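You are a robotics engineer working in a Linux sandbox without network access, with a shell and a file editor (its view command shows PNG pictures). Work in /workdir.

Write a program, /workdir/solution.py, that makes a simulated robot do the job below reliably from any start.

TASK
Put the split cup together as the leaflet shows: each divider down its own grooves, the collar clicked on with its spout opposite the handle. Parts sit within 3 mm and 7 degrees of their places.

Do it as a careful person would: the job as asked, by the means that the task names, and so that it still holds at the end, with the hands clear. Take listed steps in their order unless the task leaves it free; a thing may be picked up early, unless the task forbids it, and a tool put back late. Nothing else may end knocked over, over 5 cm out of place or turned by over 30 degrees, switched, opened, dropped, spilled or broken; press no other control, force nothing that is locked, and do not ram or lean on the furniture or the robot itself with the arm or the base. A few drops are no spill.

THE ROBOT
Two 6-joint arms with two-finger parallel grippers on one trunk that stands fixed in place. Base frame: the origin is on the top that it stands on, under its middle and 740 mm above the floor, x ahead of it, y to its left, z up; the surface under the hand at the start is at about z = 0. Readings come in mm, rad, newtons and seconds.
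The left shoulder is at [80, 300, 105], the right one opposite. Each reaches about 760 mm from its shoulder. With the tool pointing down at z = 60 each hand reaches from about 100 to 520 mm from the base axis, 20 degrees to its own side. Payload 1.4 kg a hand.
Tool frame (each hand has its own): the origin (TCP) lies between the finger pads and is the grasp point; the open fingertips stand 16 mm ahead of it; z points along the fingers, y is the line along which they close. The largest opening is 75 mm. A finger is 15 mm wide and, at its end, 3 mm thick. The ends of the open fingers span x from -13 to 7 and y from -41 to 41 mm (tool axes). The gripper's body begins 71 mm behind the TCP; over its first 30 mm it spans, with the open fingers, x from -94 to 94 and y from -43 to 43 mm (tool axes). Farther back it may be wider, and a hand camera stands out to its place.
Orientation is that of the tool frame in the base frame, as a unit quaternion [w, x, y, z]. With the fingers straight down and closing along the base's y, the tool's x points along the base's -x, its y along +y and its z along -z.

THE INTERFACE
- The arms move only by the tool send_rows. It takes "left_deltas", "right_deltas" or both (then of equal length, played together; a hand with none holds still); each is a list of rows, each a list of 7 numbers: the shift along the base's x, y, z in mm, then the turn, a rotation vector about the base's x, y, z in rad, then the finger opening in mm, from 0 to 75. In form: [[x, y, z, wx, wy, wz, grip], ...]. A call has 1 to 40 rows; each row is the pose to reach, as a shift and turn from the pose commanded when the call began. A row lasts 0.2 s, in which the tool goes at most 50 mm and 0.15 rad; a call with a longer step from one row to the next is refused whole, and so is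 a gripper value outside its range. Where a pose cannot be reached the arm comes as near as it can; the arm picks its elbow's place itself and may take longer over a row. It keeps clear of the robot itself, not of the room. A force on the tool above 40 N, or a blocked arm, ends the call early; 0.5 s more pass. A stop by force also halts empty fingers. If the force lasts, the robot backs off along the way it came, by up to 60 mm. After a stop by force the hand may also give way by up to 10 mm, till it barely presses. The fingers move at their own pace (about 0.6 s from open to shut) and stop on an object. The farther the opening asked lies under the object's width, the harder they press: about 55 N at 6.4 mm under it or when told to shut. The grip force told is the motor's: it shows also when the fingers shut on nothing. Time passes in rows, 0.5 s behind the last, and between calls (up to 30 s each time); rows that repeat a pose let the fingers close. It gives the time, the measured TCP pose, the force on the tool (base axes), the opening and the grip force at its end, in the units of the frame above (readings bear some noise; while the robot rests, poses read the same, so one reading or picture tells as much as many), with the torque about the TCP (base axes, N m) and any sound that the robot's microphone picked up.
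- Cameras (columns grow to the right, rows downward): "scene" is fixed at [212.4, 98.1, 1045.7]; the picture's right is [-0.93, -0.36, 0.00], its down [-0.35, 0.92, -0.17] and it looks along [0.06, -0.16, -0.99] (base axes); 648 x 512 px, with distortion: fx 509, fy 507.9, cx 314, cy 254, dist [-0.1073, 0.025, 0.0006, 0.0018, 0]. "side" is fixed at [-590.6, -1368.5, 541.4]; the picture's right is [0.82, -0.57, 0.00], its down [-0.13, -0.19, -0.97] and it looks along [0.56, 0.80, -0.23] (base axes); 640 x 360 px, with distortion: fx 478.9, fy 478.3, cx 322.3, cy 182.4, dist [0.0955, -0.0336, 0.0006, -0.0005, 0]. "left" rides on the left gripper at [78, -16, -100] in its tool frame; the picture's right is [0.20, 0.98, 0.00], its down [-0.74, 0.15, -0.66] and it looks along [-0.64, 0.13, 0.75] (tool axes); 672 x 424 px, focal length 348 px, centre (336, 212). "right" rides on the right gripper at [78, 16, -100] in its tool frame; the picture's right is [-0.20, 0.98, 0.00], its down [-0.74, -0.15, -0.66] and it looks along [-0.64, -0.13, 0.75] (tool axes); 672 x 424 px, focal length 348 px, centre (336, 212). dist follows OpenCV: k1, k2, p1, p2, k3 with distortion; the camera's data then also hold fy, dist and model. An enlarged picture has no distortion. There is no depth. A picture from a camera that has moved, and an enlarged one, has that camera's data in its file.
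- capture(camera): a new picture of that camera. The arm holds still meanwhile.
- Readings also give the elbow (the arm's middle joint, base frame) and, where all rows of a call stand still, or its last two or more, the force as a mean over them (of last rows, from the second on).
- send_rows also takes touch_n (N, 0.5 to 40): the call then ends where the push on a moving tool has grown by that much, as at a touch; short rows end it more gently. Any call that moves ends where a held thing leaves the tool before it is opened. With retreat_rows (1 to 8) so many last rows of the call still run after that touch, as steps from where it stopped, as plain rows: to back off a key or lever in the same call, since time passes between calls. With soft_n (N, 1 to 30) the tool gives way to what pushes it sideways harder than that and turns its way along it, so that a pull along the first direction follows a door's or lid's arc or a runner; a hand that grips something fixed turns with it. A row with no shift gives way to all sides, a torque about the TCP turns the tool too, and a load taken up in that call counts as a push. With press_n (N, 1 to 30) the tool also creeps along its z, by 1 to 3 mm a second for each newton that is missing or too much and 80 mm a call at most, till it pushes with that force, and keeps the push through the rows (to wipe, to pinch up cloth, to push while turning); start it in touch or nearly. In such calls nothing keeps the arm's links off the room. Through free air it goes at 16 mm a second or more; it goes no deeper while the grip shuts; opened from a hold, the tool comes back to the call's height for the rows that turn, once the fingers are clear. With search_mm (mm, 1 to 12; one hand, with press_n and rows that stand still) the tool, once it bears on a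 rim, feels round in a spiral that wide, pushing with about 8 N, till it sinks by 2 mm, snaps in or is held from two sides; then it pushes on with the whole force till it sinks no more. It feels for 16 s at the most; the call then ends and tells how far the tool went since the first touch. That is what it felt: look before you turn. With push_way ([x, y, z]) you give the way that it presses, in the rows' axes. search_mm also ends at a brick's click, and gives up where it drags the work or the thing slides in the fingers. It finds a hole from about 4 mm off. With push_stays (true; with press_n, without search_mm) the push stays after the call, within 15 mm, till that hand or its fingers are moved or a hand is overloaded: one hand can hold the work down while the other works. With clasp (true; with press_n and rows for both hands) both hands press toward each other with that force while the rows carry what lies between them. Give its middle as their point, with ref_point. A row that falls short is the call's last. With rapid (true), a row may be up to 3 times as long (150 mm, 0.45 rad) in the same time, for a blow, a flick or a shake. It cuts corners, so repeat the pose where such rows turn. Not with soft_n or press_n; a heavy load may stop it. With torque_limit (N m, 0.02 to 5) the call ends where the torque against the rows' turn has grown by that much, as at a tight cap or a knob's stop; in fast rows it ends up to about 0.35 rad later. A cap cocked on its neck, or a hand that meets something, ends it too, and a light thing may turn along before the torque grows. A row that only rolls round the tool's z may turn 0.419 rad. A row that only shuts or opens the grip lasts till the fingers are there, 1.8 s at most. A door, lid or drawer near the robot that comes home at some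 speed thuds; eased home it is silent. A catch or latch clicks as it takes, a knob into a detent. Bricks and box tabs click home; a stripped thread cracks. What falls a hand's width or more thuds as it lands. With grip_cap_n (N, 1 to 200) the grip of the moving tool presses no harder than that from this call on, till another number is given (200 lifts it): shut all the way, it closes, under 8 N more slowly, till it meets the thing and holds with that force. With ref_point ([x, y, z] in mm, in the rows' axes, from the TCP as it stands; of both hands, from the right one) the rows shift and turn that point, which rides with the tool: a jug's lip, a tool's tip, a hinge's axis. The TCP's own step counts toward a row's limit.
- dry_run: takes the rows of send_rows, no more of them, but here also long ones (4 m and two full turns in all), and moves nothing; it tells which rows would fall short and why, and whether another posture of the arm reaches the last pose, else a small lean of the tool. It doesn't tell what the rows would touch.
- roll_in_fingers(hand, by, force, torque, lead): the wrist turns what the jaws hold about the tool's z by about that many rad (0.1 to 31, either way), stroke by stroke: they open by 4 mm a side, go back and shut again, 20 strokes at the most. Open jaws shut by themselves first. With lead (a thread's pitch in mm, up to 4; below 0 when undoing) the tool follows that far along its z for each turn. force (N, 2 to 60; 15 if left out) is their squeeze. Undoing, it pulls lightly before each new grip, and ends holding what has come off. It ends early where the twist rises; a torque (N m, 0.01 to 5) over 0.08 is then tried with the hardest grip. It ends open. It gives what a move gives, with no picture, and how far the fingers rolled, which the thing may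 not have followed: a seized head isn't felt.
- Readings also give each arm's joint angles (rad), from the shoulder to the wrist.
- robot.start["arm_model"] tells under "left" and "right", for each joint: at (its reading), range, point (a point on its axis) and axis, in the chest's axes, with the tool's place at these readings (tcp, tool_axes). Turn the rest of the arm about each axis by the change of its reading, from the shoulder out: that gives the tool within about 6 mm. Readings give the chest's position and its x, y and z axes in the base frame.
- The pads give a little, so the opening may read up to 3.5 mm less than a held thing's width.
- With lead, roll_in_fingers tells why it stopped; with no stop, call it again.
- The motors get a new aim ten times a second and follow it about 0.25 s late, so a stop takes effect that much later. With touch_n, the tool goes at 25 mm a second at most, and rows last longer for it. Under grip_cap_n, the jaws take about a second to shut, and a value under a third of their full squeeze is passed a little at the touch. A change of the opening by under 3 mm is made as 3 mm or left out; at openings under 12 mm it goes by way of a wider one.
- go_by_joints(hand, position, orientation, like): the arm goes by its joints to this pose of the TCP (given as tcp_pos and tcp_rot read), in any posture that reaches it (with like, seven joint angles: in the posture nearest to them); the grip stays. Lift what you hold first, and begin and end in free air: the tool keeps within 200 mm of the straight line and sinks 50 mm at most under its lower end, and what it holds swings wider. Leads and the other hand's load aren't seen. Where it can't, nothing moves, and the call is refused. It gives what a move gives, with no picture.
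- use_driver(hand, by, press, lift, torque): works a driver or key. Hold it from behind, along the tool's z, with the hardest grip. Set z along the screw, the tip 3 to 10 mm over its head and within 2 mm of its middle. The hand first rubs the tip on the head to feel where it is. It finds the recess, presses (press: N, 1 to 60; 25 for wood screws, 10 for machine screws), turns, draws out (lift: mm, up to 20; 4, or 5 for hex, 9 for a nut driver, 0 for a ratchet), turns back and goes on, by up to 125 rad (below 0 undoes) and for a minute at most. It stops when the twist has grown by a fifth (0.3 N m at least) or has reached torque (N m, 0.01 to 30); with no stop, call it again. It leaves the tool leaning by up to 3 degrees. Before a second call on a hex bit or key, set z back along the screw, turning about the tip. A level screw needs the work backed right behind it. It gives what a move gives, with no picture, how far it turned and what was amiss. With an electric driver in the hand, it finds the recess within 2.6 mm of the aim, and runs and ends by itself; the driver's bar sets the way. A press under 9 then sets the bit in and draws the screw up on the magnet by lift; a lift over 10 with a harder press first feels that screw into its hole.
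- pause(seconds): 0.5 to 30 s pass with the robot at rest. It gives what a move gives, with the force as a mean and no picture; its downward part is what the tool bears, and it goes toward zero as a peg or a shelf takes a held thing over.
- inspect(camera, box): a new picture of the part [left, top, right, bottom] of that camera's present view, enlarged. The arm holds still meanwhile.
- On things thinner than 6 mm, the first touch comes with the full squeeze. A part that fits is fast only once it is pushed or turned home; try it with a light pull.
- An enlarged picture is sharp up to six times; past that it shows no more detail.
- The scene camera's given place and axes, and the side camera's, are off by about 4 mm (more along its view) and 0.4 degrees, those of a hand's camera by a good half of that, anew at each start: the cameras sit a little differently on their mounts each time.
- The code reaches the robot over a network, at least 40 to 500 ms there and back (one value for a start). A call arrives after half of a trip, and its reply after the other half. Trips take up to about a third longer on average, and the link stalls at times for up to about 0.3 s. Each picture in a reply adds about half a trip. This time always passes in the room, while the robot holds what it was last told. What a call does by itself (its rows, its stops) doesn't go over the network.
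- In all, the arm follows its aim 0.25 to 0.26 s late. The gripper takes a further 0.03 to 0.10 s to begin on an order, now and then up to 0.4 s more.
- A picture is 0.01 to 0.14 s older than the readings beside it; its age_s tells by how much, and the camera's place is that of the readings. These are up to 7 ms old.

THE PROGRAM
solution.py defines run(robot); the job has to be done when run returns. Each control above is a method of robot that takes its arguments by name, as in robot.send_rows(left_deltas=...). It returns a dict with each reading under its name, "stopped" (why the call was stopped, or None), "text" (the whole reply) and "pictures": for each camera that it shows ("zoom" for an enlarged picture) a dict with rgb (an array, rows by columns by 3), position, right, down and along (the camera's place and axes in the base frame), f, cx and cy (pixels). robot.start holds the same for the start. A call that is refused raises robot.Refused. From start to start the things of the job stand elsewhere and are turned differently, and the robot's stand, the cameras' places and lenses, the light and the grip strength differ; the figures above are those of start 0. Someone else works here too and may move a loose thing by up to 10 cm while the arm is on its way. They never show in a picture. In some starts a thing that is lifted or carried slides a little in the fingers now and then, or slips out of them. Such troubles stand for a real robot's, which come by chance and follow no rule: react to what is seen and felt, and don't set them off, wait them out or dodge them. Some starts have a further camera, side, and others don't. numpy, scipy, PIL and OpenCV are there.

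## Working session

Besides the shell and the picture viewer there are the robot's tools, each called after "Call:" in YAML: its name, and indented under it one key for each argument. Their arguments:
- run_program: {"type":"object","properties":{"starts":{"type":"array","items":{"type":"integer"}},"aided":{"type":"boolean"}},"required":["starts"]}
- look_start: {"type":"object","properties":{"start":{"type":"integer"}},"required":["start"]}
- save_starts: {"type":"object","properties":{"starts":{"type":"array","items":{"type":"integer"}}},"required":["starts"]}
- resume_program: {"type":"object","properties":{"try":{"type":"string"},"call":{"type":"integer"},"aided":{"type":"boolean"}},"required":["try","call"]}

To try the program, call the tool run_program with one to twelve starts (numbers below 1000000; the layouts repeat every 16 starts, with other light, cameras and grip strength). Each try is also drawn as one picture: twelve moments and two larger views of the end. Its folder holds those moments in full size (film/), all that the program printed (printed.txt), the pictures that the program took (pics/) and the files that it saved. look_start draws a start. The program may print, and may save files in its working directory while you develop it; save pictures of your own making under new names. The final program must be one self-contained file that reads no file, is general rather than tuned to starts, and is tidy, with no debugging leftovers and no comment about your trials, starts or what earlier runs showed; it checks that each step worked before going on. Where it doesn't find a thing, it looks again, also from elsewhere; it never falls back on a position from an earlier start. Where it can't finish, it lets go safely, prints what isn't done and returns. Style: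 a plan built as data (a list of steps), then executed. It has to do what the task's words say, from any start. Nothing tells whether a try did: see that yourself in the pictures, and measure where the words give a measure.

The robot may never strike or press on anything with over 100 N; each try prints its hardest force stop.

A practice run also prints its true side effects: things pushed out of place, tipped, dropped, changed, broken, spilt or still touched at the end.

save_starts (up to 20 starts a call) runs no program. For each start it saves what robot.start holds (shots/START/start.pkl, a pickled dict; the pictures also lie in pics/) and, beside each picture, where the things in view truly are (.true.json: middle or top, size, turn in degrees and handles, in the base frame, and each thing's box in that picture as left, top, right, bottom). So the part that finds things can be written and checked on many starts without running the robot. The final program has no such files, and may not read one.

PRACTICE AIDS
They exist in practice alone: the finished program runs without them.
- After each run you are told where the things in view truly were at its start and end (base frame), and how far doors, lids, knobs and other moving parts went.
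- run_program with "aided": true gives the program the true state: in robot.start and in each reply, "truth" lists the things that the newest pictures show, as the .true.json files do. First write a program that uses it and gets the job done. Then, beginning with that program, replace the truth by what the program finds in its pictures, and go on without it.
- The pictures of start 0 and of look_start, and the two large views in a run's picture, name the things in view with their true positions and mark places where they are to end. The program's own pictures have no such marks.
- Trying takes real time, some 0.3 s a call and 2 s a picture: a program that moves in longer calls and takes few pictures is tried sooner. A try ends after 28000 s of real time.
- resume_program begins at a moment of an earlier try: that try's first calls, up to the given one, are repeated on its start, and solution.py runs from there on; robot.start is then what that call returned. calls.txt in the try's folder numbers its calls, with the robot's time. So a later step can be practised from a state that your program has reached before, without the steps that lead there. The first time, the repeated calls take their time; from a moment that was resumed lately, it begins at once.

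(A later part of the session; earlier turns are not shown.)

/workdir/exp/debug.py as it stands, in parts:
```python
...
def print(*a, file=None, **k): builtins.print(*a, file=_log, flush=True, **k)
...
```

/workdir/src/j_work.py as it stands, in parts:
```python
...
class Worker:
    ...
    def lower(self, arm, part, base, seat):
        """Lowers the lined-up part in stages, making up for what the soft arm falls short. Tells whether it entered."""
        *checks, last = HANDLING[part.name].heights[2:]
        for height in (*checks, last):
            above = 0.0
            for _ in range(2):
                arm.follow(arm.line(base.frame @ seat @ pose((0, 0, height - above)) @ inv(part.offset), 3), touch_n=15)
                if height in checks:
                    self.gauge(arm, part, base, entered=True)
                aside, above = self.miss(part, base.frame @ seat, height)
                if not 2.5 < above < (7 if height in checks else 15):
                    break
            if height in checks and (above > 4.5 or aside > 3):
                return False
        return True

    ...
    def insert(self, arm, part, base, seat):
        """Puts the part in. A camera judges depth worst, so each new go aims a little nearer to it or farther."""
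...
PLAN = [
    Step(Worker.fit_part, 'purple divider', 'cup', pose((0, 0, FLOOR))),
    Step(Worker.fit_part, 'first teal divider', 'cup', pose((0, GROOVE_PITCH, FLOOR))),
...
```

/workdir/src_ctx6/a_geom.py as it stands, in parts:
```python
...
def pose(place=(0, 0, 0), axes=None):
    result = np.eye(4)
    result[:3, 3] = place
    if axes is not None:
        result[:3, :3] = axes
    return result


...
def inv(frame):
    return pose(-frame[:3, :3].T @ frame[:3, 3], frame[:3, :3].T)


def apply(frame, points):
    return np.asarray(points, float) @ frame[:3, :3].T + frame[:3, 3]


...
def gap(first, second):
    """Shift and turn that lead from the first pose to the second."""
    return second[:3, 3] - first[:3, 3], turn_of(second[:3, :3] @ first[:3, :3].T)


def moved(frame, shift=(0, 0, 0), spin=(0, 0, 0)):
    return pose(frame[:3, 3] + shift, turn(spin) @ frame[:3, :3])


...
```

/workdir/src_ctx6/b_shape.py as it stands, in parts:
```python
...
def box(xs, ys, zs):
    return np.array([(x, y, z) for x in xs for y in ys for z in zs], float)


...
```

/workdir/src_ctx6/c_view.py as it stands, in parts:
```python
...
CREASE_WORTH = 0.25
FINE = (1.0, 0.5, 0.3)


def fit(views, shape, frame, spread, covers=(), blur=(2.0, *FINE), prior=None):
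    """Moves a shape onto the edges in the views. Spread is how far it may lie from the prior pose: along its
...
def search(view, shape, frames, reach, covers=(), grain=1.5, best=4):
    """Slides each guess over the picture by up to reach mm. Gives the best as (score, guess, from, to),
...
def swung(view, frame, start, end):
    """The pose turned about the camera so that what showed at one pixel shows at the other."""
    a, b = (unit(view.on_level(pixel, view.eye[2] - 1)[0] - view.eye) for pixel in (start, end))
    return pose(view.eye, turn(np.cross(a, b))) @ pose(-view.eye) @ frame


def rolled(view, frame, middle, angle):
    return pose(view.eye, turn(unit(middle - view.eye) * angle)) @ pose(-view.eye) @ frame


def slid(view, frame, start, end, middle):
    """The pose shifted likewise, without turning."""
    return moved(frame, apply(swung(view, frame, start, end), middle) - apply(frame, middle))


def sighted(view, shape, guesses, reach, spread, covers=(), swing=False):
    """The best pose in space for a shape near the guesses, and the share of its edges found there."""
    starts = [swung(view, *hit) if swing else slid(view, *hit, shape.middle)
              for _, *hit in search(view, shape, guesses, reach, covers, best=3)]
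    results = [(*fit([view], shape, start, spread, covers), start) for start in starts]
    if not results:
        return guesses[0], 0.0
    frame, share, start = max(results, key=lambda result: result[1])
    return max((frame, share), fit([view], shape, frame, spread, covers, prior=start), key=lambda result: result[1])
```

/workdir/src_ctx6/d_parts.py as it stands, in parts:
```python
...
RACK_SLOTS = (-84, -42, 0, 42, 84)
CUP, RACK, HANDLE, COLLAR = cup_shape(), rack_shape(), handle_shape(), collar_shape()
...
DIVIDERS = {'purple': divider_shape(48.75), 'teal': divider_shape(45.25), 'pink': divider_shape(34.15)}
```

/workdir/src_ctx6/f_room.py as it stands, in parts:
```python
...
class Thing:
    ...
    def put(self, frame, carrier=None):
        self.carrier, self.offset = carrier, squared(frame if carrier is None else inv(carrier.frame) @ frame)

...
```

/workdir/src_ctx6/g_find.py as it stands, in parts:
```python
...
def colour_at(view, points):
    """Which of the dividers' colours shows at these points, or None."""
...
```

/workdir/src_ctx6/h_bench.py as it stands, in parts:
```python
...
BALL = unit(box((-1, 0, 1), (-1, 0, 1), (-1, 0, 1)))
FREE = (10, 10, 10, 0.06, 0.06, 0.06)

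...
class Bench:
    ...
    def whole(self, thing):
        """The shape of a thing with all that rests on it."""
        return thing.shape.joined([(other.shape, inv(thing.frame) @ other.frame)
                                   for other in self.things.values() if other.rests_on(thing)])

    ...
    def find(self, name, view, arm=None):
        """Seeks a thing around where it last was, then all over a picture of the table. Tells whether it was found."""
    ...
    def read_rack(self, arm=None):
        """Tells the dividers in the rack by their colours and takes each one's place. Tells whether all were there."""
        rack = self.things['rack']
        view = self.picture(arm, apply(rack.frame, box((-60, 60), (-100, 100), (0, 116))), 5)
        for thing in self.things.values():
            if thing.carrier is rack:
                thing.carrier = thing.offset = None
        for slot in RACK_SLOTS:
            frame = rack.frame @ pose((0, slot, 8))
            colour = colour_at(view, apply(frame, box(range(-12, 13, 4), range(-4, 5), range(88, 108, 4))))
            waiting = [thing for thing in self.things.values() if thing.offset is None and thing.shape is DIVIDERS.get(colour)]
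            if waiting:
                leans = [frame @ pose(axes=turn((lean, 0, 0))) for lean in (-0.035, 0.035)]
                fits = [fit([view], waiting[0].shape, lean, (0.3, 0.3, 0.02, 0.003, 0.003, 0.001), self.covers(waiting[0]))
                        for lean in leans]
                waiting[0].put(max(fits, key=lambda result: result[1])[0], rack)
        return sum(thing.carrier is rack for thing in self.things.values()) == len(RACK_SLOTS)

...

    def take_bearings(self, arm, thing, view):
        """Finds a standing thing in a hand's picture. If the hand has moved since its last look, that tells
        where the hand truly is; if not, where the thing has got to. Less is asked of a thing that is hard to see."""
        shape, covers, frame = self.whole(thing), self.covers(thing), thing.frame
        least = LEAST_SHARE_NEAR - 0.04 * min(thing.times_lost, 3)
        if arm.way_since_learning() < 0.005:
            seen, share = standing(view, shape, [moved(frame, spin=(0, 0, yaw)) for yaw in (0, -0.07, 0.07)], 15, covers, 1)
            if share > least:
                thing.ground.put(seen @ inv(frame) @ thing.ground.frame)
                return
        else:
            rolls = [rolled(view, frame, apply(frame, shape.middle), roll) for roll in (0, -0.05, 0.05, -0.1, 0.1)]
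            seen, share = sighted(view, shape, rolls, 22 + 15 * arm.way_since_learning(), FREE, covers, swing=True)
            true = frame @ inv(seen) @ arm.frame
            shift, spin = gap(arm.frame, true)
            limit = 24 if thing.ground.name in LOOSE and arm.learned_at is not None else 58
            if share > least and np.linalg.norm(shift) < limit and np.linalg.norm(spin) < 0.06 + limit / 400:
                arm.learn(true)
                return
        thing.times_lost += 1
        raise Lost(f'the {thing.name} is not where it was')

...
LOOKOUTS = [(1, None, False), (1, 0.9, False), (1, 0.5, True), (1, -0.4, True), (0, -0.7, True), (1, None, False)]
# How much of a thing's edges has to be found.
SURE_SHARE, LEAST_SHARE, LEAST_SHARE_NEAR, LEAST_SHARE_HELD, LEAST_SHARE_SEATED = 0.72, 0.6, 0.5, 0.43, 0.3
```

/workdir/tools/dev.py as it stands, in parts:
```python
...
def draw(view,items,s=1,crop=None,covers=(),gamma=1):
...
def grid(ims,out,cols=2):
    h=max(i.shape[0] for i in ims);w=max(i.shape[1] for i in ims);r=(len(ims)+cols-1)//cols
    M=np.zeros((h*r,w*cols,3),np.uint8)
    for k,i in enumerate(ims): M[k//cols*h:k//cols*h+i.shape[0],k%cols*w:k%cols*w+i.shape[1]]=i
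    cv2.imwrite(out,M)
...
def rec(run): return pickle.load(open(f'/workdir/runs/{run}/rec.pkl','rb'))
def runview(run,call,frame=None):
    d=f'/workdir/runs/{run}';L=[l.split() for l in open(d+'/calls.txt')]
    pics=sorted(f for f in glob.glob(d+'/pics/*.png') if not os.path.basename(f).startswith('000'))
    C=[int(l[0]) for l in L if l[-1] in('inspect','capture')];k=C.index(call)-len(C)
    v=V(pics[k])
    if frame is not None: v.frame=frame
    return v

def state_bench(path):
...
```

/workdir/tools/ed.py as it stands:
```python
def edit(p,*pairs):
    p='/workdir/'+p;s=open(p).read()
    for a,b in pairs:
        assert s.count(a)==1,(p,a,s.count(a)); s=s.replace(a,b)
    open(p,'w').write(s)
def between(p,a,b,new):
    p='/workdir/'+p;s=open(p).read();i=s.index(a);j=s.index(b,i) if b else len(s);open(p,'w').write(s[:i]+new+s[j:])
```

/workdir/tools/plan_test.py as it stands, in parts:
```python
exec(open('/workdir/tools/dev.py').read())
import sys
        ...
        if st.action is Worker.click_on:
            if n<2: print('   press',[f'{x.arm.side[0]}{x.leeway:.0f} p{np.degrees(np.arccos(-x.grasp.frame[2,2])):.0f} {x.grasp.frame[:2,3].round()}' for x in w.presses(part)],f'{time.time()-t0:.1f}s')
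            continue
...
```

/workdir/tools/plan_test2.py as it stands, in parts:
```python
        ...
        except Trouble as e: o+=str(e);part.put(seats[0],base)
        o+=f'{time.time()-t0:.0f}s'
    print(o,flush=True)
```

```bash
cd /workdir && python3 - <<'E'
import sys; sys.path.insert(0,'tools')
from ed import *
between('src/c_view.py',"def sighted(",None,'''def sighted(view, shape, guesses, reach, spread, covers=(), swing=False):
    """The best pose in space for a shape near the guesses, and the share of its edges found there."""
    results = []
    for _, *hit in search(view, shape, guesses, reach, covers, best=9 if swing else 3):
        if len(results) < 3 or max(result[1] for result in results) < SURE_SHARE:
            start = swung(view, *hit) if swing else slid(view, *hit, shape.middle)
            results.append((*fit([view], shape, start, spread, covers), start))
    if not results:
        return guesses[0], 0.0
    frame, share, start = max(results, key=lambda result: result[1])
    return max((frame, share), fit([view], shape, frame, spread, covers, prior=start), key=lambda result: result[1])
''')
edit('src/c_view.py',("FINE = (1.0, 0.5, 0.3)\n","FINE = (1.0, 0.5, 0.3)\n# How much of a thing's edges has to be found.\nSURE_SHARE, LEAST_SHARE, LEAST_SHARE_NEAR, LEAST_SHARE_HELD, LEAST_SHARE_SEATED = 0.72, 0.6, 0.5, 0.43, 0.3\n"))
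edit('src/h_bench.py',("# How much of a thing's edges has to be found.\nSURE_SHARE, LEAST_SHARE, LEAST_SHARE_NEAR, LEAST_SHARE_HELD, LEAST_SHARE_SEATED = 0.72, 0.6, 0.5, 0.43, 0.3\n",""),
("colour_at(view, apply(frame, box(range(-12, 13, 4), range(-4, 5), range(88, 108, 4))))","colour_at(view, apply(frame, TAB))"),
("FREE = (10,","TAB = box(range(-12, 13, 4), range(-4, 5), range(88, 108, 4))\nFREE = (10,"),
("""    def take_bearings(self""","""    def by_colours(self, view, rack, seen):
        \"\"\"One slot looks like the next, so the dividers' colours decide between a pose of the rack and those beside it.\"\"\"
        def agreement(result):
            return result[1] + 0.2 * sum(DIVIDERS.get(colour_at(view, apply(result[0] @ thing.offset, TAB))) is thing.shape
                                         for thing in self.things.values() if thing.carrier is rack)

        shape, covers = self.whole(rack), self.covers(rack)
        return max([fit([view], shape, seen @ pose((0, shift, 0)), FREE, covers) for shift in RACK_SLOTS[1:-1]], key=agreement)

    def take_bearings(self"""),
("""            true = frame @ inv(seen) @ arm.frame
""","""            if thing.shape is RACK:
                seen, share = self.by_colours(view, thing, seen)
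            true = frame @ inv(seen) @ arm.frame
"""))
edit('src/j_work.py',("""            if height in checks and (above > 4.5 or aside > 3):
""","""            if (above > 4.5 or aside > 3) if height in checks else (above > 15 or aside > 6):
"""))
E
cat > tools/rack_test.py <<'E'
exec(open('/workdir/tools/dev.py').read())
import sys
# replays every first rack look of each divider with the belief shifted along the rack
for run in sys.argv[1:]:
    R=rec(run);o=run
    for k in range(5):
        fs=glob.glob(f'runs/{run}/state_{k}_*.pkl')
        if not fs: continue
        c0=min(int(f.split('_')[-1][:-4]) for f in fs);r=next(r for r in R if r['kind']=='bearings' and r['call']>c0)
        o+=' |'
        for sh in (0,-30,30):
            b=state_bench(f'{run}/state_{k}_{c0}');arm=b.arms[0];arm.read=r['read'];arm.joints=r['joints'];arm.width=30;arm.learned_at=None
            v=runview(run,r['call']);f0=arm.frame;v.frame=f0@inv(arm.read)@v.frame;th=b.things['rack'];th.put(th.frame@pose((0,sh,0)));t0=time.time()
            try: b.take_bearings(arm,th,v);o+=f" {np.linalg.norm((inv(th.frame)@arm.frame)[:3,3]-(inv(r['frame'])@r['true'])[:3,3]):.1f}"
            except Lost: o+=' lost'
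        o+=f' {time.time()-t0:.1f}s'
    print(o,flush=True)
E
python3 tools/rack_test.py 030_start69 030_start68 030_start70 030_start75 & python3 tools/rack_test.py 030_start72 030_start73 030_start74 030_start82; wait
```

```text
030_start69 | 41.6 41.6 41.6 1.7s
030_start72 | 0.0 0.0 0.0 1.6s | 36.7 lost lost 1.9s | 0.0 0.0 10.5 1.8s | 0.0 0.0 0.0 2.0s | 0.0 13.0 29.5 1.2s
030_start68 | 0.0 0.0 0.0 2.8s | 0.0 4.5 0.0 1.2s | 0.0 0.0 0.1 1.8s | 0.0 0.0 0.0 1.5s | 0.0 28.2 0.0 0.9s
030_start73 | 0.0 0.0 0.0 2.6s | 0.0 0.0 0.0 2.1s | 0.0 10.1 0.0 0.9s | 0.0 0.0 0.0 1.6s | 0.0 15.3 28.8 1.0s
030_start70 | 0.1 0.1 0.0 1.8s | 0.0 0.0 0.0 0.8s | 0.1 0.1 0.1 1.7s | 0.0 11.1 11.1 1.2s | 0.0 10.6 0.0 0.7s
030_start74 | 0.0 0.0 0.0 2.7s | 0.0 3.6 0.0 1.1s | 0.0 0.0 0.0 1.9s | 0.0 lost 0.1 1.0s | 0.0 13.6 0.0 1.2s
030_start75 | 0.0 0.0 0.0 3.1s | 0.0 0.0 0.0 2.0s | 0.0 62.8 15.7 1.3s | 0.0 11.4 0.0 1.8s | 0.0 23.3 33.8 0.8s
030_start82 | 0.0 0.0 0.0 2.7s | 0.0 0.0 0.0 1.4s | 0.0 0.0 0.0 0.8s | 0.0 0.0 0.0 0.8s | 0.0 13.7 31.7 0.6s
```

```bash
cd /workdir && cat > /tmp/t.py <<'E'
exec(open('/workdir/tools/dev.py').read())
run='030_start72';R=rec(run);k=1
c0=min(int(f.split('_')[-1][:-4]) for f in glob.glob(f'runs/{run}/state_{k}_*.pkl'));r=next(r for r in R if r['kind']=='bearings' and r['call']>c0)
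print(r['call'],r['thing'],r['side'])
b=state_bench(f'{run}/state_{k}_{c0}');arm=b.arms[0];arm.read=r['read'];arm.joints=r['joints'];arm.width=30;arm.learned_at=None
v=runview(run,r['call']);v.frame=arm.frame@inv(arm.read)@v.frame;th=b.things['rack']
print(v.rgb.shape,gap(arm.frame,r['true']))
shape,covers,frame=b.whole(th),b.covers(th),th.frame
rolls=[rolled(v,frame,apply(frame,shape.middle),roll) for roll in (0,-.05,.05,-.1,.1)]
F,sh=sighted(v,shape,rolls,52,FREE,covers,True);print(sh,gap(frame,F))
F2,sh=b.by_colours(v,th,F);print(sh,gap(frame,F2))
grid([draw(v,[(shape,x)],covers=covers) for x in (frame,F,F2)],'v/a.png',2)
E
python3 /tmp/t.py; sed -n '/STEP 1/,/held/p' runs/030_start72/log.txt | head
```

```text
42 rack right
(424, 672, 3) (array([  7.16, -22.6 , -16.4 ]), array([-0.06,  0.14, -0.06]))
0.522123370710741 (array([14.44,  2.32, -5.42]), array([ 0.02, -0.12,  0.05]))
0.5104374330636743 (array([14.46,  5.99, -5.01]), array([ 0.06, -0.12,  0.06]))
#37 ===== STEP 1 fit_part first teal divider
#37 t=97 CHOOSE first teal divider: right lee 11 w 3 pitch 45 bearing 180 final True to [347.7 -64.2   5.2] y-90.4 t[-0.  0.]
  #39 travel left -> [186.1 437.2 219.3] off [-1.9 -0.3 -1.9] 
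  #41 travel right -> [343.1 137.6 147.7] off [ 3.3 -0.7 -0.1] 
  #42 right sees rack share 0.84 hand off [ 1.3 -1.4 -1.5] [-1.4  0.6  0.2]
  #49 travel right -> [ 106.5 -476.2  209. ] off [-0.2 -0.7  0.6] 
  #51 travel left -> [208.5  17.  196.7] off [ 0.5 -1.7  1.8] 
  #52 left sees cup share 0.66 hand off [-2.6 -3.5 -3.5] [ 1.6 -0.6 -0. ]
  #55 travel right -> [348.6 -67.1 219.1] off [-0.1 -1.   2.8] 
  #55 travel left -> [205.9  13.5 193.2] off [ 0.5 -1.7  1.8] 
```

View /workdir/v/a.png

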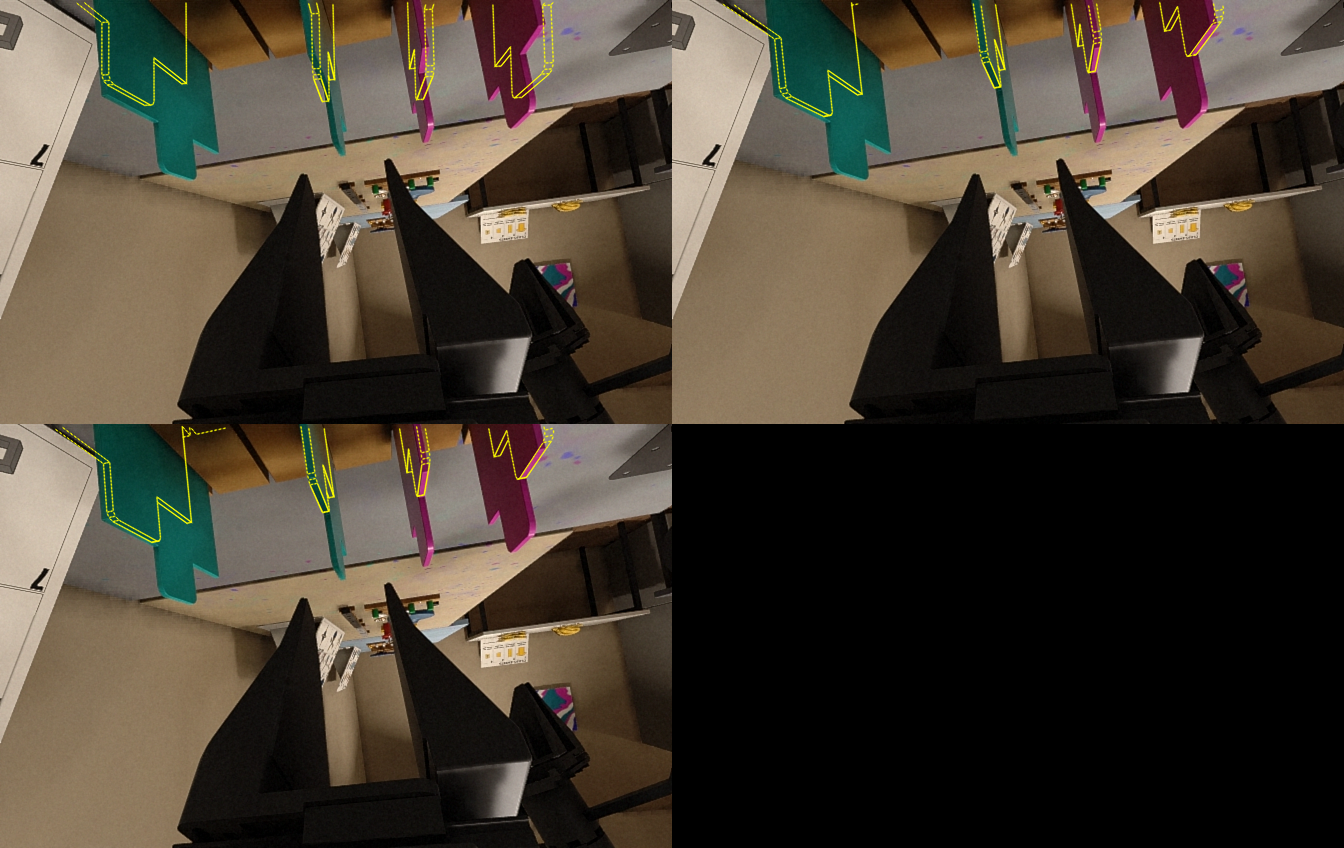

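```bash
cd /workdir && cat > tools/first_test.py <<'E'
exec(open('/workdir/tools/dev.py').read())
import sys,collections
# first looks of each arm, replayed with random hand errors
rng=np.random.default_rng(1);C=collections.Counter();t0=time.time()
for run in sys.argv[1:]:
    R=[r for r in rec(run) if r['kind']=='bearings']
    for side in (0,1):
        r=next(r for r in R if r['side']==('left','right')[side])
        if run=='030_start69' and side==0: r['true']=moved(r['true'],(-41.6,0,0))
        c0=max(c for c in [int(f.split('_')[-1][:-4]) for f in glob.glob(f'runs/{run}/state_*.pkl')] if c<r['call'])
        f=glob.glob(f'runs/{run}/state_*_{c0}.pkl')[0][5:-4];o=''
        for k in range(8):
            b=state_bench(f);arm=b.arms[side];arm.joints=r['joints'];arm.width=30 if r['thing']=='rack' else 75;arm.learned_at=None;arm.error[:]=0
            v=runview(run,r['call']);local=inv(r['read'])@v.frame
            arm.read=moved(r['true'],rng.normal(0,10,3),rng.normal(0,.055,3));v.frame=arm.read@local;th=b.things[r['thing']];th.put(r['frame'])
            if r['thing']=='cup': b.things['purple divider'].offset=None;b.things['purple divider'].carrier=None
            try: b.take_bearings(arm,th,v);e=np.linalg.norm(arm.frame[:3,3]-r['true'][:3,3]);res='ok' if e<5 else 'wrong'
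            except Lost: res='lost'
            C[r['thing'],res]+=1;o+=' '+(res if res!='wrong' else f'W{e:.0f}')
        if 'W' in o: print(run,r['thing'],o,flush=True)
print(dict(C),f'{time.time()-t0:.0f}s')
E
python3 tools/first_test.py 030_start69 030_start68 030_start70 030_start75 030_start76 030_start77 & python3 tools/first_test.py 030_start72 030_start73 030_start74 030_start82 030_start78 030_start79; wait
```

```text
{('rack', 'ok'): 47, ('cup', 'ok'): 48, ('rack', 'lost'): 1} 255s
{('rack', 'ok'): 46, ('cup', 'ok'): 48, ('rack', 'lost'): 2} 265s
```

```bash
cd /workdir && python3 - <<'E'
import sys; sys.path.insert(0,'tools')
from ed import *
edit('src/h_bench.py',("""            rolls = [rolled(view, frame, apply(frame, shape.middle), roll) for roll in (0, -0.05, 0.05, -0.1, 0.1)]
""","""            count = 2 if arm.learned_at is not None else 4
            rolls = [rolled(view, frame, apply(frame, shape.middle), 0.05 * k) for k in range(-count, count + 1)]
"""))
edit('tools/first_test.py',("        if 'W' in o:","        if 'W' in o or 'lost' in o:"),("for side in (0,1):","for side in (0,):"),("range(8)","range(14)"))
E
python3 tools/first_test.py 030_start69 030_start68 030_start70 030_start75 030_start76 030_start77 & python3 tools/first_test.py 030_start72 030_start73 030_start74 030_start82 030_start78 030_start79; wait
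```

```text
030_start68 rack  ok ok ok ok ok ok lost ok ok ok ok ok ok ok
030_start74 rack  ok ok ok ok lost ok ok ok ok ok ok ok ok ok
030_start70 rack  ok ok ok ok lost ok ok ok ok ok ok ok ok ok
030_start79 rack  ok ok ok ok ok ok lost ok ok ok ok ok ok ok
{('rack', 'ok'): 82, ('rack', 'lost'): 2} 187s
{('rack', 'ok'): 82, ('rack', 'lost'): 2} 202s
```

```bash
cd /workdir && cat > tools/health.py <<'E'
import re,glob,sys
# one line per run: retries, stops, lowest shares, most line-ups, largest cup moves
for d in sorted(glob.glob(f'/workdir/runs/{sys.argv[1]}_start*')):
    L=open(d+'/log.txt').read().split('\n');o=[];step='';n={};low={}
    for l in L:
        m=re.search(r'STEP \d \w+ (.*)',l)
        if m: step=m.group(1)
        if l.startswith(('Trying','Stopped','Traceback','The ')): o.append(l[:70].replace('Trying again: ','>'))
        if '!!' in l and 'snap' not in l: o.append(f'[{step}] '+l.strip()[:90])
        if 'no clear way' in l or 'dry:' in l: o.append(f'[{step}] '+l.strip()[:30]+('..noway' if 'no clear' in l else ''))
        if ' held ' in l: n[step]=n.get(step,0)+1
        m=re.search(r'sees (\w+) share ([\d.]+) (hand off|thing moved) \[([^\]]*)\]',l)
        if m:
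            low[m.group(1)]=min(low.get(m.group(1),1),float(m.group(2)))
            v=max(abs(float(x)) for x in m.group(4).split())
            if m.group(3)=='thing moved' and v>3 or v>16: o.append(f'[{step}] {m.group(1)} {m.group(3)} {v:.0f}')
        if 'SEATED' in l and 'True' not in l: o.append(l.strip()[:50])
        if 'find' in l and 'False' in l: o.append(l.strip()[:34])
    print(d[14:],'gauges',*n.values(),'low',{k:v for k,v in low.items() if v<.58},'|',' ; '.join(o)[:600])
E
python3 tools/health.py 030
```

```text
030_start68 gauges 4 4 4 4 3 4 4 4 low {} | 
030_start69 gauges 5 low {'rack': 0.51} | [purple divider] rack hand off 28 ; [purple divider] cup thing moved 12 ; SEATED purple divider the purple divider is not in ; >the purple divider is not in its place. ; #57 find purple divider False last ; #66 find purple divider False last ; #75 find purple divider False last ; #84 find purple divider False last ; #95 find purple divider False last ; #104 find purple divider False las ; >the fingers missed the purple divider. ; #126 find purple divider False las ; #135 find purple divider False las ; #144 find purple divider False las ; #153 find purple divider False las ; #164 find purple d
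030_start70 gauges 3 3 3 3 4 11 3 3 low {} | [collar] dry: right hand would fall sho..noway ; >the collar is not where it was.
030_start72 gauges 3 3 4 3 3 18 3 3 low {} | 
030_start73 gauges 3 3 3 3 4 17 3 3 low {} | [collar] #265 !! stopped in row 9 (right hand): the force on the tool changed by as much as was ask
030_start74 gauges 3 4 3 3 4 4 3 3 low {} | 
030_start75 gauges 4 3 3 3 3 4 4 3 low {} | 
030_start76 gauges 3 3 3 3 3 14 4 3 low {} | 
030_start77 gauges 3 4 4 3 5 4 4 4 low {} | 
030_start78 gauges 3 4 6 3 3 5 3 3 low {} | #7 find holder False last share 0. ; [handle] dry: right hand would fall sho..noway ; [handle] dry: right hand would fall sho..noway ; [handle] dry: right hand would fall sho..noway ; [handle] dry: right hand would fall sho..noway ; [handle] dry: right hand would fall sho..noway
030_start79 gauges 4 5 3 3 3 15 4 3 low {} | [handle] dry: right hand would fall sho ; [handle] dry: right hand would fall sho..noway ; [handle] dry: right hand would fall sho..noway ; [handle] #164 !! stopped in row 8 (right hand): the force on the tool changed by as much as was ask
030_start82 gauges 3 3 4 3 3 18 4 3 low {} | 
```

```bash
cd /workdir && for s in 72 82; do echo == $s; sed -n '/STEP 5/,/STEP 6/p' runs/030_start$s/log.txt | grep -v travel | sed 's/tool-in-part//; s/F \[[^]]*\]//; s/held handle//' | cut -c1-130 | tail -52 | grep -v " at 100"; done
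```

```text
== 72
#144 ===== STEP 5 fit_part handle
#144 t=405 CHOOSE handle: right lee 11 w 18 pitch 0 bearing 180 final False to [210.2  40.2   0. ] y-60.0 t[0. 0.]
  #147 right sees handle share 0.79 hand off [ 6.1 -1.6  3.6] [-1.1 -1.6  0.3]
  #149 right sees handle share 0.78 hand off [ 1.2 -0.2 -0.6] [-0.   0.7  0.1]
#166 find handle True last share 0.81 [205.7  38.5  -0. ] y-59.2 t[0. 0.]
#166 t=457 CHOOSE handle: left lee 11 w 18 pitch 15 bearing 0 final True to [330.4  20.3  18.1] y-90.1 t[-0.  0.]
  #169 left sees handle share 0.66 hand off [ 1.1 -0.3 -2.6] [-1.1 -0.4  0.1]
  #176 right sees cup share 0.72 hand off [-2.9  0.4 -1.8] [ 0.1  0.1 -0.7]
   x1 share 0.70  [-23.1   2.3  53.4] pitch 15.9 w 18.0  REL [-82.6   1.2 119.2] y-2.1 t[ 1.2 -0.9] 
    #181 at 80: aside 1.6 above -0.3 [-1.3  0.5]
   x1 share 0.65  [-23.3   2.8  54.2] pitch 14.3 w 18.0  REL [-82.4  -2.   98.6] y0.2 t[-1.5  2.2] 
    #183 at 80: aside 1.1 above 0.4 [ 0.3 -2. ]
    #184 at 80: aside 0.3 above -2.1 [-0.1 -0.5]
   x1 share 0.64  [-23.3   2.8  54.3] pitch 14.3 w 18.0  REL [-82.8  -0.3  96.8] y-0.1 t[0.4 0. ] 
    #186 at 80: aside 0.2 above -2.1 [-0.  -0.3]
   x1 share 0.64  [-22.9   2.8  53.8] pitch 14.4 w 18.0  REL [-82.9  -0.6  85.3] y0.0 t[-0.  -0.2] 
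    #189 at 66: aside 0.4 above 0.5 [-0.2 -0.6]
   x1 share 0.71  [-22.6   2.8  53.4] pitch 14.5 w 18.0  REL [-82.4  -0.3  73.7] y0.1 t[-1.  -0.7] 
    #192 at 48: aside 0.4 above 7.3 [ 0.3 -0.3]
   x1 share 0.70  [-24.7   4.1  51.9] pitch 15.4 w 18.0  REL [-81.4  -0.  120.4] y0.2 t[-0.3 -1.9] 
    #196 at 80: aside 0.2 above 2.7 [ 0.2 -0. ]
   x1 share 0.65  [-23.1   2.7  53.8] pitch 14.4 w 18.0  REL [-85.1   1.9 100.1] y0.3 t[-1.1  1.4] 
    #198 at 80: aside 0.6 above 1.7 [-0.5  0.2]
   x1 share 0.63  [-22.8   2.3  53.1] pitch 14.4 w 18.0  REL [-84.4   1.2  84.4] y0.0 t[-0.1  0.3] 
    #201 at 66: aside 0.3 above -0.3 [ 0.1 -0.5]
   x1 share 0.65  [-22.4   2.   52.4] pitch 14.4 w 18.0  REL [-84.6   1.5  82.3] y-0.0 t[-1.3 -1.2] 
    #204 at 48: aside 0.1 above 16.1 [-0.  -0.2]
   x1 share 0.70  [-23.9   3.2  51.6] pitch 15.7 w 18.0  REL [-83.9   1.3 120.1] y0.4 t[-0.2 -2.7] 
    #208 at 80: aside 0.6 above 0.8 [-0.5 -0.2]
   x1 share 0.68  [-24.2   3.2  53.1] pitch 14.8 w 18.0  REL [-82.2  -1.2  98.6] y0.1 t[-0.6  1.1] 
    #210 at 80: aside 0.9 above 0.1 [ 0.6 -1.2]
   x1 share 0.65  [-23.7   3.1  52.4] pitch 14.8 w 18.0  REL [-82.6  -1.9  85.1] y0.1 t[-0.2  0.2] 
    #213 at 66: aside 1.0 above 0.4 [ 0.2 -1.9]
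   x1 share 0.65  [-23.4   3.   52. ] pitch 14.8 w 18.0  REL [-83.1  -1.2  82.4] y-0.0 t[-1.2 -1. ] 
    #216 at 48: aside 0.8 above 16.0 [-0.3 -1.2]
   x1 share 0.66  [-23.4   2.8  52. ] pitch 15.0 w 18.0  REL [-82.1   0.4 120.2] y0.2 t[-1.5 -1.8] 
    #220 at 80: aside 0.8 above 2.9 [0.7 0.1]
   x1 share 0.68  [-23.6   3.2  53.4] pitch 14.5 w 18.0  REL [-79.6  -2.5 100.4] y-0.1 t[-0.8  0.7] 
    #222 at 80: aside 1.5 above 1.9 [ 1.3 -0.8]
    #223 at 80: aside 0.2 above -0.7 [ 0.1 -0.3]
   x1 share 0.65  [-23.8   3.1  53.3] pitch 14.6 w 18.0  REL [-80.7  -1.8  98.3] y0.2 t[ 0.4 -0.1] 
    #225 at 80: aside 0.3 above -0.6 [ 0.2 -0.2]
   x1 share 0.65  [-23.6   3.1  53.2] pitch 14.6 w 18.0  REL [-81.   -1.8  83.8] y-0.1 t[-0.  -0.1] 
    #228 at 66: aside 0.1 above -1.0 [-0.1 -0.1]
   x1 share 0.74  [-23.7   2.9  53. ] pitch 14.6 w 18.0  REL [-81.2  -0.8  68.1] y-0.0 t[-0.2 -0.4] 
    #231 at 48: aside 0.6 above 1.3 [-0.3  0.9]
    #232 at 0: aside 1.4 above 2.4 [ 1.1 -1. ]
  SEATED handle True [-0.2 -0.5  0.3] 0.79 
#236 ===== STEP 6 fit_part collar
== 82
#132 t=415 CHOOSE handle: right lee 9 w 18 pitch 0 bearing 0 final False to [210.1  40.2   0. ] y-30.0 t[0. 0.]
  #135 right sees handle share 0.76 hand off [ 8.1 -1.2  8.1] [ 0.5 -0.3  0.2]
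  #137 right sees handle share 0.77 hand off [0.3 0.5 0.2] [ 0.3  0.2 -0.1]
#170 find handle True last share 0.26 [208.6  44.9  -0. ] y-29.0 t[-0.  0.]
#170 t=505 CHOOSE handle: left lee 11 w 18 pitch 15 bearing 0 final True to [341.6  19.9  19.3] y-89.4 t[ 0. -0.]
  #173 left sees handle share 0.72 hand off [ 0.1  3.3 -1.3] [-0.1 -0.6 -0.7]
  #180 right sees cup share 0.72 hand off [-5.2 -0.9 -4. ] [-0.5 -2.  -0. ]
   x1 share 0.78  [-23.4  -1.8  52.5] pitch 14.1 w 18.0  REL [-80.8   2.3 121.5] y-2.0 t[-0.8  0.7] 
    #185 at 80: aside 0.9 above 0.1 [-0.7 -0.4]
   x1 share 0.70  [-23.4  -1.4  53. ] pitch 13.9 w 18.0  REL [-83.2  -1.   98.8] y0.2 t[0.2 0.3] 
    #187 at 80: aside 0.8 above -0.1 [-0.5 -1. ]
   x1 share 0.69  [-23.4  -1.4  52.9] pitch 13.9 w 18.0  REL [-84.1  -0.9  83.3] y0.1 t[0.3 0.5] 
    #190 at 66: aside 1.6 above -1.6 [-1.3 -0.9]
   x1 share 0.69  [-22.7  -1.9  51.7] pitch 13.9 w 18.0  REL [-83.3  -1.3  82.3] y-0.2 t[-0.9 -0.9] 
    #193 at 48: aside 1.0 above 15.9 [-0.5 -1.3]
   x1 share 0.70  [-22.1  -2.6  52.1] pitch 14.0 w 18.0  REL [-83.6  -0.6 118. ] y0.1 t[-0.9 -1.5] 
    #197 at 80: aside 0.7 above 0.7 [-0.5  0.2]
   x1 share 0.72  [-23.5  -1.3  52.7] pitch 14.1 w 18.0  REL [-83.7   0.8  98.9] y0.0 t[0.3 0. ] 
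    #199 at 80: aside 1.0 above 0.0 [ 0.8 -1.1]
    #200 at 80: aside 0.4 above -0.9 [ 0.3 -0.4]
   x1 share 0.72  [-23.5  -1.5  53.1] pitch 13.9 w 18.0  REL [-84.1   1.5  97.6] y-0.2 t[0.1 0.4] 
    #202 at 80: aside 0.5 above -1.2 [ 0.4 -0.4]
   x1 share 0.72  [-23.4  -1.7  52.8] pitch 14.0 w 18.0  REL [-85.2   0.6  84.5] y0.1 t[0.2 0.2] 
    #205 at 66: aside 1.1 above -0.4 [-0.8 -1.2]
   x1 share 0.73  [-23.3  -2.1  52.2] pitch 13.9 w 18.0  REL [-85.3   1.9  81.7] y-0.1 t[-1.1 -0.9] 
    #208 at 48: aside 1.0 above 15.4 [-0.9  0. ]
   x1 share 0.78  [-23.8  -2.2  52.5] pitch 14.1 w 18.0  REL [-85.3   2.7 119.7] y-0.0 t[-1.4 -1.8] 
    #212 at 80: aside 0.6 above 0.9 [-0.5 -0.5]
   x1 share 0.71  [-23.6  -1.8  53.2] pitch 14.0 w 18.0  REL [-83.3  -0.9  99.1] y0.4 t[-0.1  0. ] 
    #214 at 80: aside 0.8 above 0.3 [-0.5 -0.9]
   x1 share 0.70  [-23.7  -1.7  53.3] pitch 14.0 w 18.0  REL [-83.4  -0.7  85. ] y0.2 t[-0.2  0.4] 
    #217 at 66: aside 0.8 above 0.3 [-0.6 -0.7]
   x1 share 0.73  [-23.   -2.3  52. ] pitch 13.9 w 18.0  REL [-83.   -1.6  81.7] y-0.4 t[-1.  -0.8] 
    #220 at 48: aside 1.0 above 15.2 [-0.2 -1.6]
   x1 share 0.79  [-22.5  -3.2  52.6] pitch 13.9 w 18.0  REL [-82.6  -0.5 119.9] y-0.5 t[-1.2 -1.3] 
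    #224 at 80: aside 0.3 above 1.7 [ 0.2 -0.1]
   x1 share 0.70  [-23.2  -2.4  53.4] pitch 13.8 w 18.0  REL [-80.1  -3.4  99.7] y-0.2 t[-0.4  0.5] 
    #226 at 80: aside 1.5 above 1.1 [ 1.  -1.5]
    #227 at 80: aside 0.2 above -0.2 [-0.1  0.2]
   x1 share 0.71  [-23.6  -1.9  53. ] pitch 13.7 w 18.0  REL [-80.7  -1.9  99. ] y0.3 t[ 0.2 -0.3] 
    #229 at 80: aside 0.5 above 0.1 [ 0.4 -0.1]
   x1 share 0.71  [-23.6  -1.8  53.2] pitch 13.8 w 18.0  REL [-81.5  -1.9  85.2] y0.0 t[ 0. -0.] 
    #232 at 66: aside 0.4 above 0.3 [-0.4 -0. ]
   x1 share 0.75  [-23.5  -2.   52.8] pitch 13.8 w 18.0  REL [-81.3  -1.1  67.5] y-0.1 t[-0.  -0.3] 
    #235 at 48: aside 0.5 above 0.7 [-0.2  0.8]
    #236 at 0: aside 0.2 above 2.8 [ 0.2 -0. ]
    #237 at 0: aside 1.3 above 1.1 [ 1. -1.]
  SEATED handle True [ 0.  -0.2  0.1] 0.74 
#241 ===== STEP 6 fit_part collar
```

```bash
cd /workdir && cat > tools/handle_stats.py <<'E'
import re,glob,sys,numpy as np
for d in sorted(sum([glob.glob(f'/workdir/runs/{a}_start*/log.txt') for a in sys.argv[1:]],[])):
    T=open(d).read();i=T.find('STEP 5');j=T.find('STEP 6')
    if i<0: continue
    o='';rel=None;pre=None;eye=''
    for l in T[i:j].split('\n'):
        m=re.search(r'REL \[([^\]]*)\] y([-\d.]+) t\[([^\]]*)\]',l)
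        if m: rel=np.array(m.group(1).split(),float);t=np.array(m.group(3).split(),float)
        m=re.search(r'CHOOSE handle: (\w+).*pitch (\d+).*final True',l)
        if m: o+=f' {m.group(1)[0]}{m.group(2)}'
        m=re.search(r'at (\d+): aside ([\d.]+) above ([-\d.]+)',l)
        if m and m.group(1)=='66': pre=rel
        if m and m.group(1)=='48' and pre is not None:
            o+=f" | {pre[0]:.1f},{pre[1]:.1f} {'OK' if float(m.group(3))<4.5 else 'x%.0f'%float(m.group(3))} {rel[0]:.1f},{rel[1]:.1f}";pre=None
        m=re.search(r'SEATED handle \w+ (\[[^\]]*\])',l)
        if m: o+=' S'+m.group(1)
    print(d[14:25],o)
E
python3 tools/handle_stats.py 024 027 030
```

```text
024_start59  l30 | -82.0,-0.1 OK -82.3,-0.4 S[ 1.7 -0.1 -0.6]
024_start60  l15 | -82.9,-1.1 OK -81.1,-2.3 S[ 0.2 -0.1  0.1]
024_start61  l45 l45 | -83.3,-1.2 OK -81.4,-2.0 S[-0.2 -0.3  0.3]
024_start62 
024_start63  l15 | -83.3,-1.3 OK -82.5,-0.7 S[ 0.3 -0.2  0.1]
024_start64  l15 | -83.6,-1.8 x16 -83.3,-1.4 | -84.3,0.8 x16 -85.1,1.3 | -84.8,-1.3 x17 -84.1,-1.8 | -81.4,-3.0 OK -81.2,-1.8 S[ 0.3 -0.1  0.1]
024_start65  l30 | -83.0,1.0 OK -82.0,-0.4 S[ 0.1 -0.1  0.3]
024_start66  l15 | -83.8,-1.0 x15 -83.9,-0.5 | -82.6,-1.6 x5 -82.3,-0.2 S[0.4 0.2 0.2]
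024_start67  l15 | -82.9,-0.7 OK -81.6,-0.8 S[ 0.2 -0.5 -0.2]
024_start71  l45 | -82.9,-0.2 OK -82.4,-0.4 S[-0.3 -0.6  0.6]
027_start62  l15 | -83.8,-0.9 x16 -83.3,-1.0 | -85.4,2.1 x16 -84.8,1.8 | -83.3,-1.4 x9 -81.6,-1.4 | -81.0,-1.8 OK -81.1,-1.7 S[-0.  -0.2  0.2]
030_start68  l30 | -82.0,-2.3 OK -82.4,-0.8 S[ 0.1 -0.2  0. ]
030_start70  l30 | -82.2,0.4 x16 -82.2,-0.9 | -80.2,1.9 OK -82.5,0.4 S[-0.  -0.1  0.6]
030_start72  l15 | -82.9,-0.6 x7 -82.4,-0.3 | -84.4,1.2 x16 -84.6,1.5 | -82.6,-1.9 x16 -83.1,-1.2 | -81.0,-1.8 OK -81.2,-0.8 S[-0.2 -0.5  0.3]
030_start73  l15 | -82.8,-1.7 x16 -83.8,-0.2 | -85.0,1.8 x16 -85.1,2.1 | -83.0,-0.9 x16 -83.3,-0.6 | -81.3,-0.9 OK -80.2,-2.4 S[-0.1 -0.3  0.3]
030_start74  l30 | -83.1,-1.2 OK -82.0,-1.3 S[ 0.1 -0.2  0.1]
030_start75  l30 | -82.5,1.7 OK -81.9,1.4 S[ 2.2 -0.5 -1. ]
030_start76  l15 | -83.2,-1.2 x8 -81.8,-1.4 | -85.6,1.5 x16 -85.1,1.4 | -83.3,-0.9 OK -82.2,-0.7 S[ 0.2 -0.1 -0.1]
030_start77  l45 | -83.1,-1.3 OK -81.7,-1.6 S[-0.1 -0.1  0.5]
030_start78  l15 | -82.0,-1.4 OK -82.2,-0.5 S[ 0.2 -0.3  0.2]
030_start79  l15 | -83.1,-2.3 x16 -83.9,-1.0 | -82.4,-2.0 x7 -81.9,-1.2 S[ 0.1 -0.1  0.1]
030_start82  l15 | -84.1,-0.9 x16 -83.3,-1.3 | -85.2,0.6 x15 -85.3,1.9 | -83.4,-0.7 x15 -83.0,-1.6 | -81.5,-1.9 OK -81.3,-1.1 S[ 0.  -0.2  0.1]
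```

```bash
cd /workdir && sed -n '/STEP 5/,/STEP 6/p' runs/030_start78/log.txt | cut -c1-220 | head -30; echo; sed -n '/STEP 5/,/STEP 6/p' runs/030_start79/log.txt | cut -c1-220 | head -12; grep -B3 -A3 "dry:" runs/030_start70/log.txt | cut -c1-220
```

```text
#165 ===== STEP 5 fit_part handle
   dry: right hand would fall short: row 8, 10 (row 8: the arm would meet the robot's body; short by 7.0 mm and 0.0 rad; no clear posture reaches the last pose from here; it does with the tool turned by [-0.2
   dry: right hand would fall short: row 8, 9, 10 (row 8: the arm would meet the robot's body; short by 41.0 mm and 0.0 rad; no clear posture reaches the last pose from here; it does with the tool turned by [
   dry: right hand would fall short: row 8, 10 (row 8: the arm would meet the robot's body; short by 21.0 mm and 0.0 rad; no clear posture reaches the last pose from here; it does with the tool turned by [-0.
   dry: right hand would fall short: row 8, 9, 10 (row 8: the arm would meet the robot's body; short by 28.0 mm and 0.07 rad; no clear posture reaches the last pose from here; it does with the tool turned by 
   dry: right hand would fall short: row 8, 9, 10 (row 8: the arm would meet the robot's body; short by 17.0 mm and 0.052 rad; no clear posture reaches the last pose from here; it does with the tool turned by
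#172 t=516 CHOOSE handle: right lee 11 w 18 pitch 12 bearing 180 final False to [235.   -3.1   0. ] y-60.0 t[0. 0.]
  #174 travel right -> [ 200.5 -251.5  102.8] off [ 0.8 -0.6  1. ] 
  #175 right sees handle share 0.74 hand off [3.4 0.5 2.6] [ 0.5 -0.2 -0.7]
  #181 travel left -> [190.8 425.8 210. ] off [-1.2 -0.3 -0.8] 
  #184 travel right -> [223.7  14.3  85.9] off [ 0.8  1.2 -0.7] 
  #188 travel left -> [190.8 425.8 210. ] off [-1.2 -0.3 -0.8] 
  #190 travel right -> [ 117.2 -476.8  215.9] off [-1.6 -0.7 -0.9] 
#192 find handle True last share 0.78 [233.7  -3.4  -0. ] y-59.3 t[ 0. -0.]
#192 t=572 CHOOSE handle: left lee 11 w 18 pitch 15 bearing 0 final True to [341.8  20.   18.9] y-92.0 t[0. 0.]
  #194 travel left -> [214.1  24.9 100.6] off [2.  1.4 2.5] 
  #195 left sees handle share 0.64 hand off [-0.9  0.5 -1.2] [-1.5 -0.7  0.3]
  #201 travel left -> [185.7 427.8 209.1] off [ 2.7  0.5 -0.7] 
  #203 travel right -> [258.8 -99.4 223.4] off [-0.9  3.1 -1.3] 
  #204 right sees cup share 0.70 hand off [-2.4 -0.1 -0.9] [-0.7  0.  -0.2]
  #206 travel left -> [339.9  43.4 175.2] off [ 3.1 -1.1 -0.5] 
  #206 travel right -> [256.5 -99.4 222.5] off [-0.9  3.1 -1.3] 
  held handle x1 share 0.69 tool-in-part [-20.6   0.6  53.9] pitch 15.3 w 18.0 F [-1.   2.6 -2. ] REL [-85.8  -4.3 121.1] y-1.1 t[0.3 0.6] 
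    #209 at 80: aside 0.7 above -1.2 [-0.3  0.9]
  held handle x1 share 0.63 tool-in-part [-22.2   1.7  54.3] pitch 15.1 w 18.0 F [ 3.8 -3.6  2.1] REL [-81.1  -0.7  97.5] y-0.1 t[0.5 0.7] 
    #211 at 80: aside 1.9 above -1.5 [ 1.6 -0.7]
    #212 at 80: aside 0.5 above -1.1 [0.2 0.7]
  held handle x1 share 0.67 tool-in-part [-22.3   1.3  54.5] pitch 15.0 w 18.0 F [ 3.7 -3.2  2.1] REL [-82.4   1.2  97.6] y-0.3 t[ 0.  -0.1] 
    #214 at 80: aside 0.8 above -1.2 [0.4 1.2]
  held handle x1 share 0.67 tool-in-part [-22.1   1.5  54.6] pitch 15.1 w 18.0 F [ 5.7 -4.7  2.9] REL [-82.   -1.4  83.7] y-0.0 t[-0.1 -0.1] 

#140 ===== STEP 5 fit_part handle
   dry: right hand would fall short: row 4, 5, 6, 7, 8, 9, 10 (row 4: the arm would meet the robot's body; short by 9.0 mm and 0.052 rad; another posture of the arm reaches the last pose)
   dry: right hand would fall short: row 8, 10 (row 8: the arm would meet the robot's body; short by 27.0 mm and 0.052 rad; no clear posture reaches the last pose from here; it does with the tool turned by [0
   dry: right hand would fall short: row 8, 9, 10 (row 8: the arm would meet the robot's body; short by 27.0 mm and 0.07 rad; no clear posture reaches the last pose from here; it does with the tool turned by 
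#148 t=376 CHOOSE handle: right lee 11 w 18 pitch 0 bearing 180 final False to [210.1  40.2   0. ] y-60.0 t[0. 0.]
  #150 travel right -> [ 214.4 -381.6  104.9] off [-3.  -0.7  0.2] 
  #151 right sees handle share 0.78 hand off [-3.5  5.1  2.2] [2.6 0.4 0.2]
  #153 right sees handle share 0.78 hand off [-0.5 -0.5 -0. ] [-0.   0.  -0.3]
  #159 travel left -> [191.1 439.7 215.2] off [-0.8  1.6 -0.6] 
  #162 travel right -> [200.5  57.   86.8] off [ 0.3 -0.1 -0.6] 
   #164 !! stopped in row 8 (right hand): the force on the tool changed by as much as was asked; the commanded pose now lies on the row's line, as far along as the tool got
  #166 travel left -> [191.1 439.7 215.2] off [-0.8  1.6 -0.6] 
    #225 at 0: aside 0.3 above -0.2 [ 0.  -0.5]
  SEATED handle True [-0.  -0.1  0.6] 0.76 
#229 ===== STEP 6 fit_part collar
   dry: right hand would fall short: row 8, 10 (row 8: the arm would meet the robot's body; short by 23.0 mm and 0.0 rad; no clear posture reaches the last pose from here; it does with the tool turned by [-0.
#231 t=588 CHOOSE collar: right lee 11 w 46 pitch 0 bearing 180 final False to [ 341.8 -402.6    0. ] y70.0 t[0. 0.]
  #233 travel right -> [ 194.7 -391.7   74.8] off [ 1.1 -1.6  3.2] 
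  #234 right sees collar share 0.77 hand off [0. 0. 0.] [0. 0. 0.]
```

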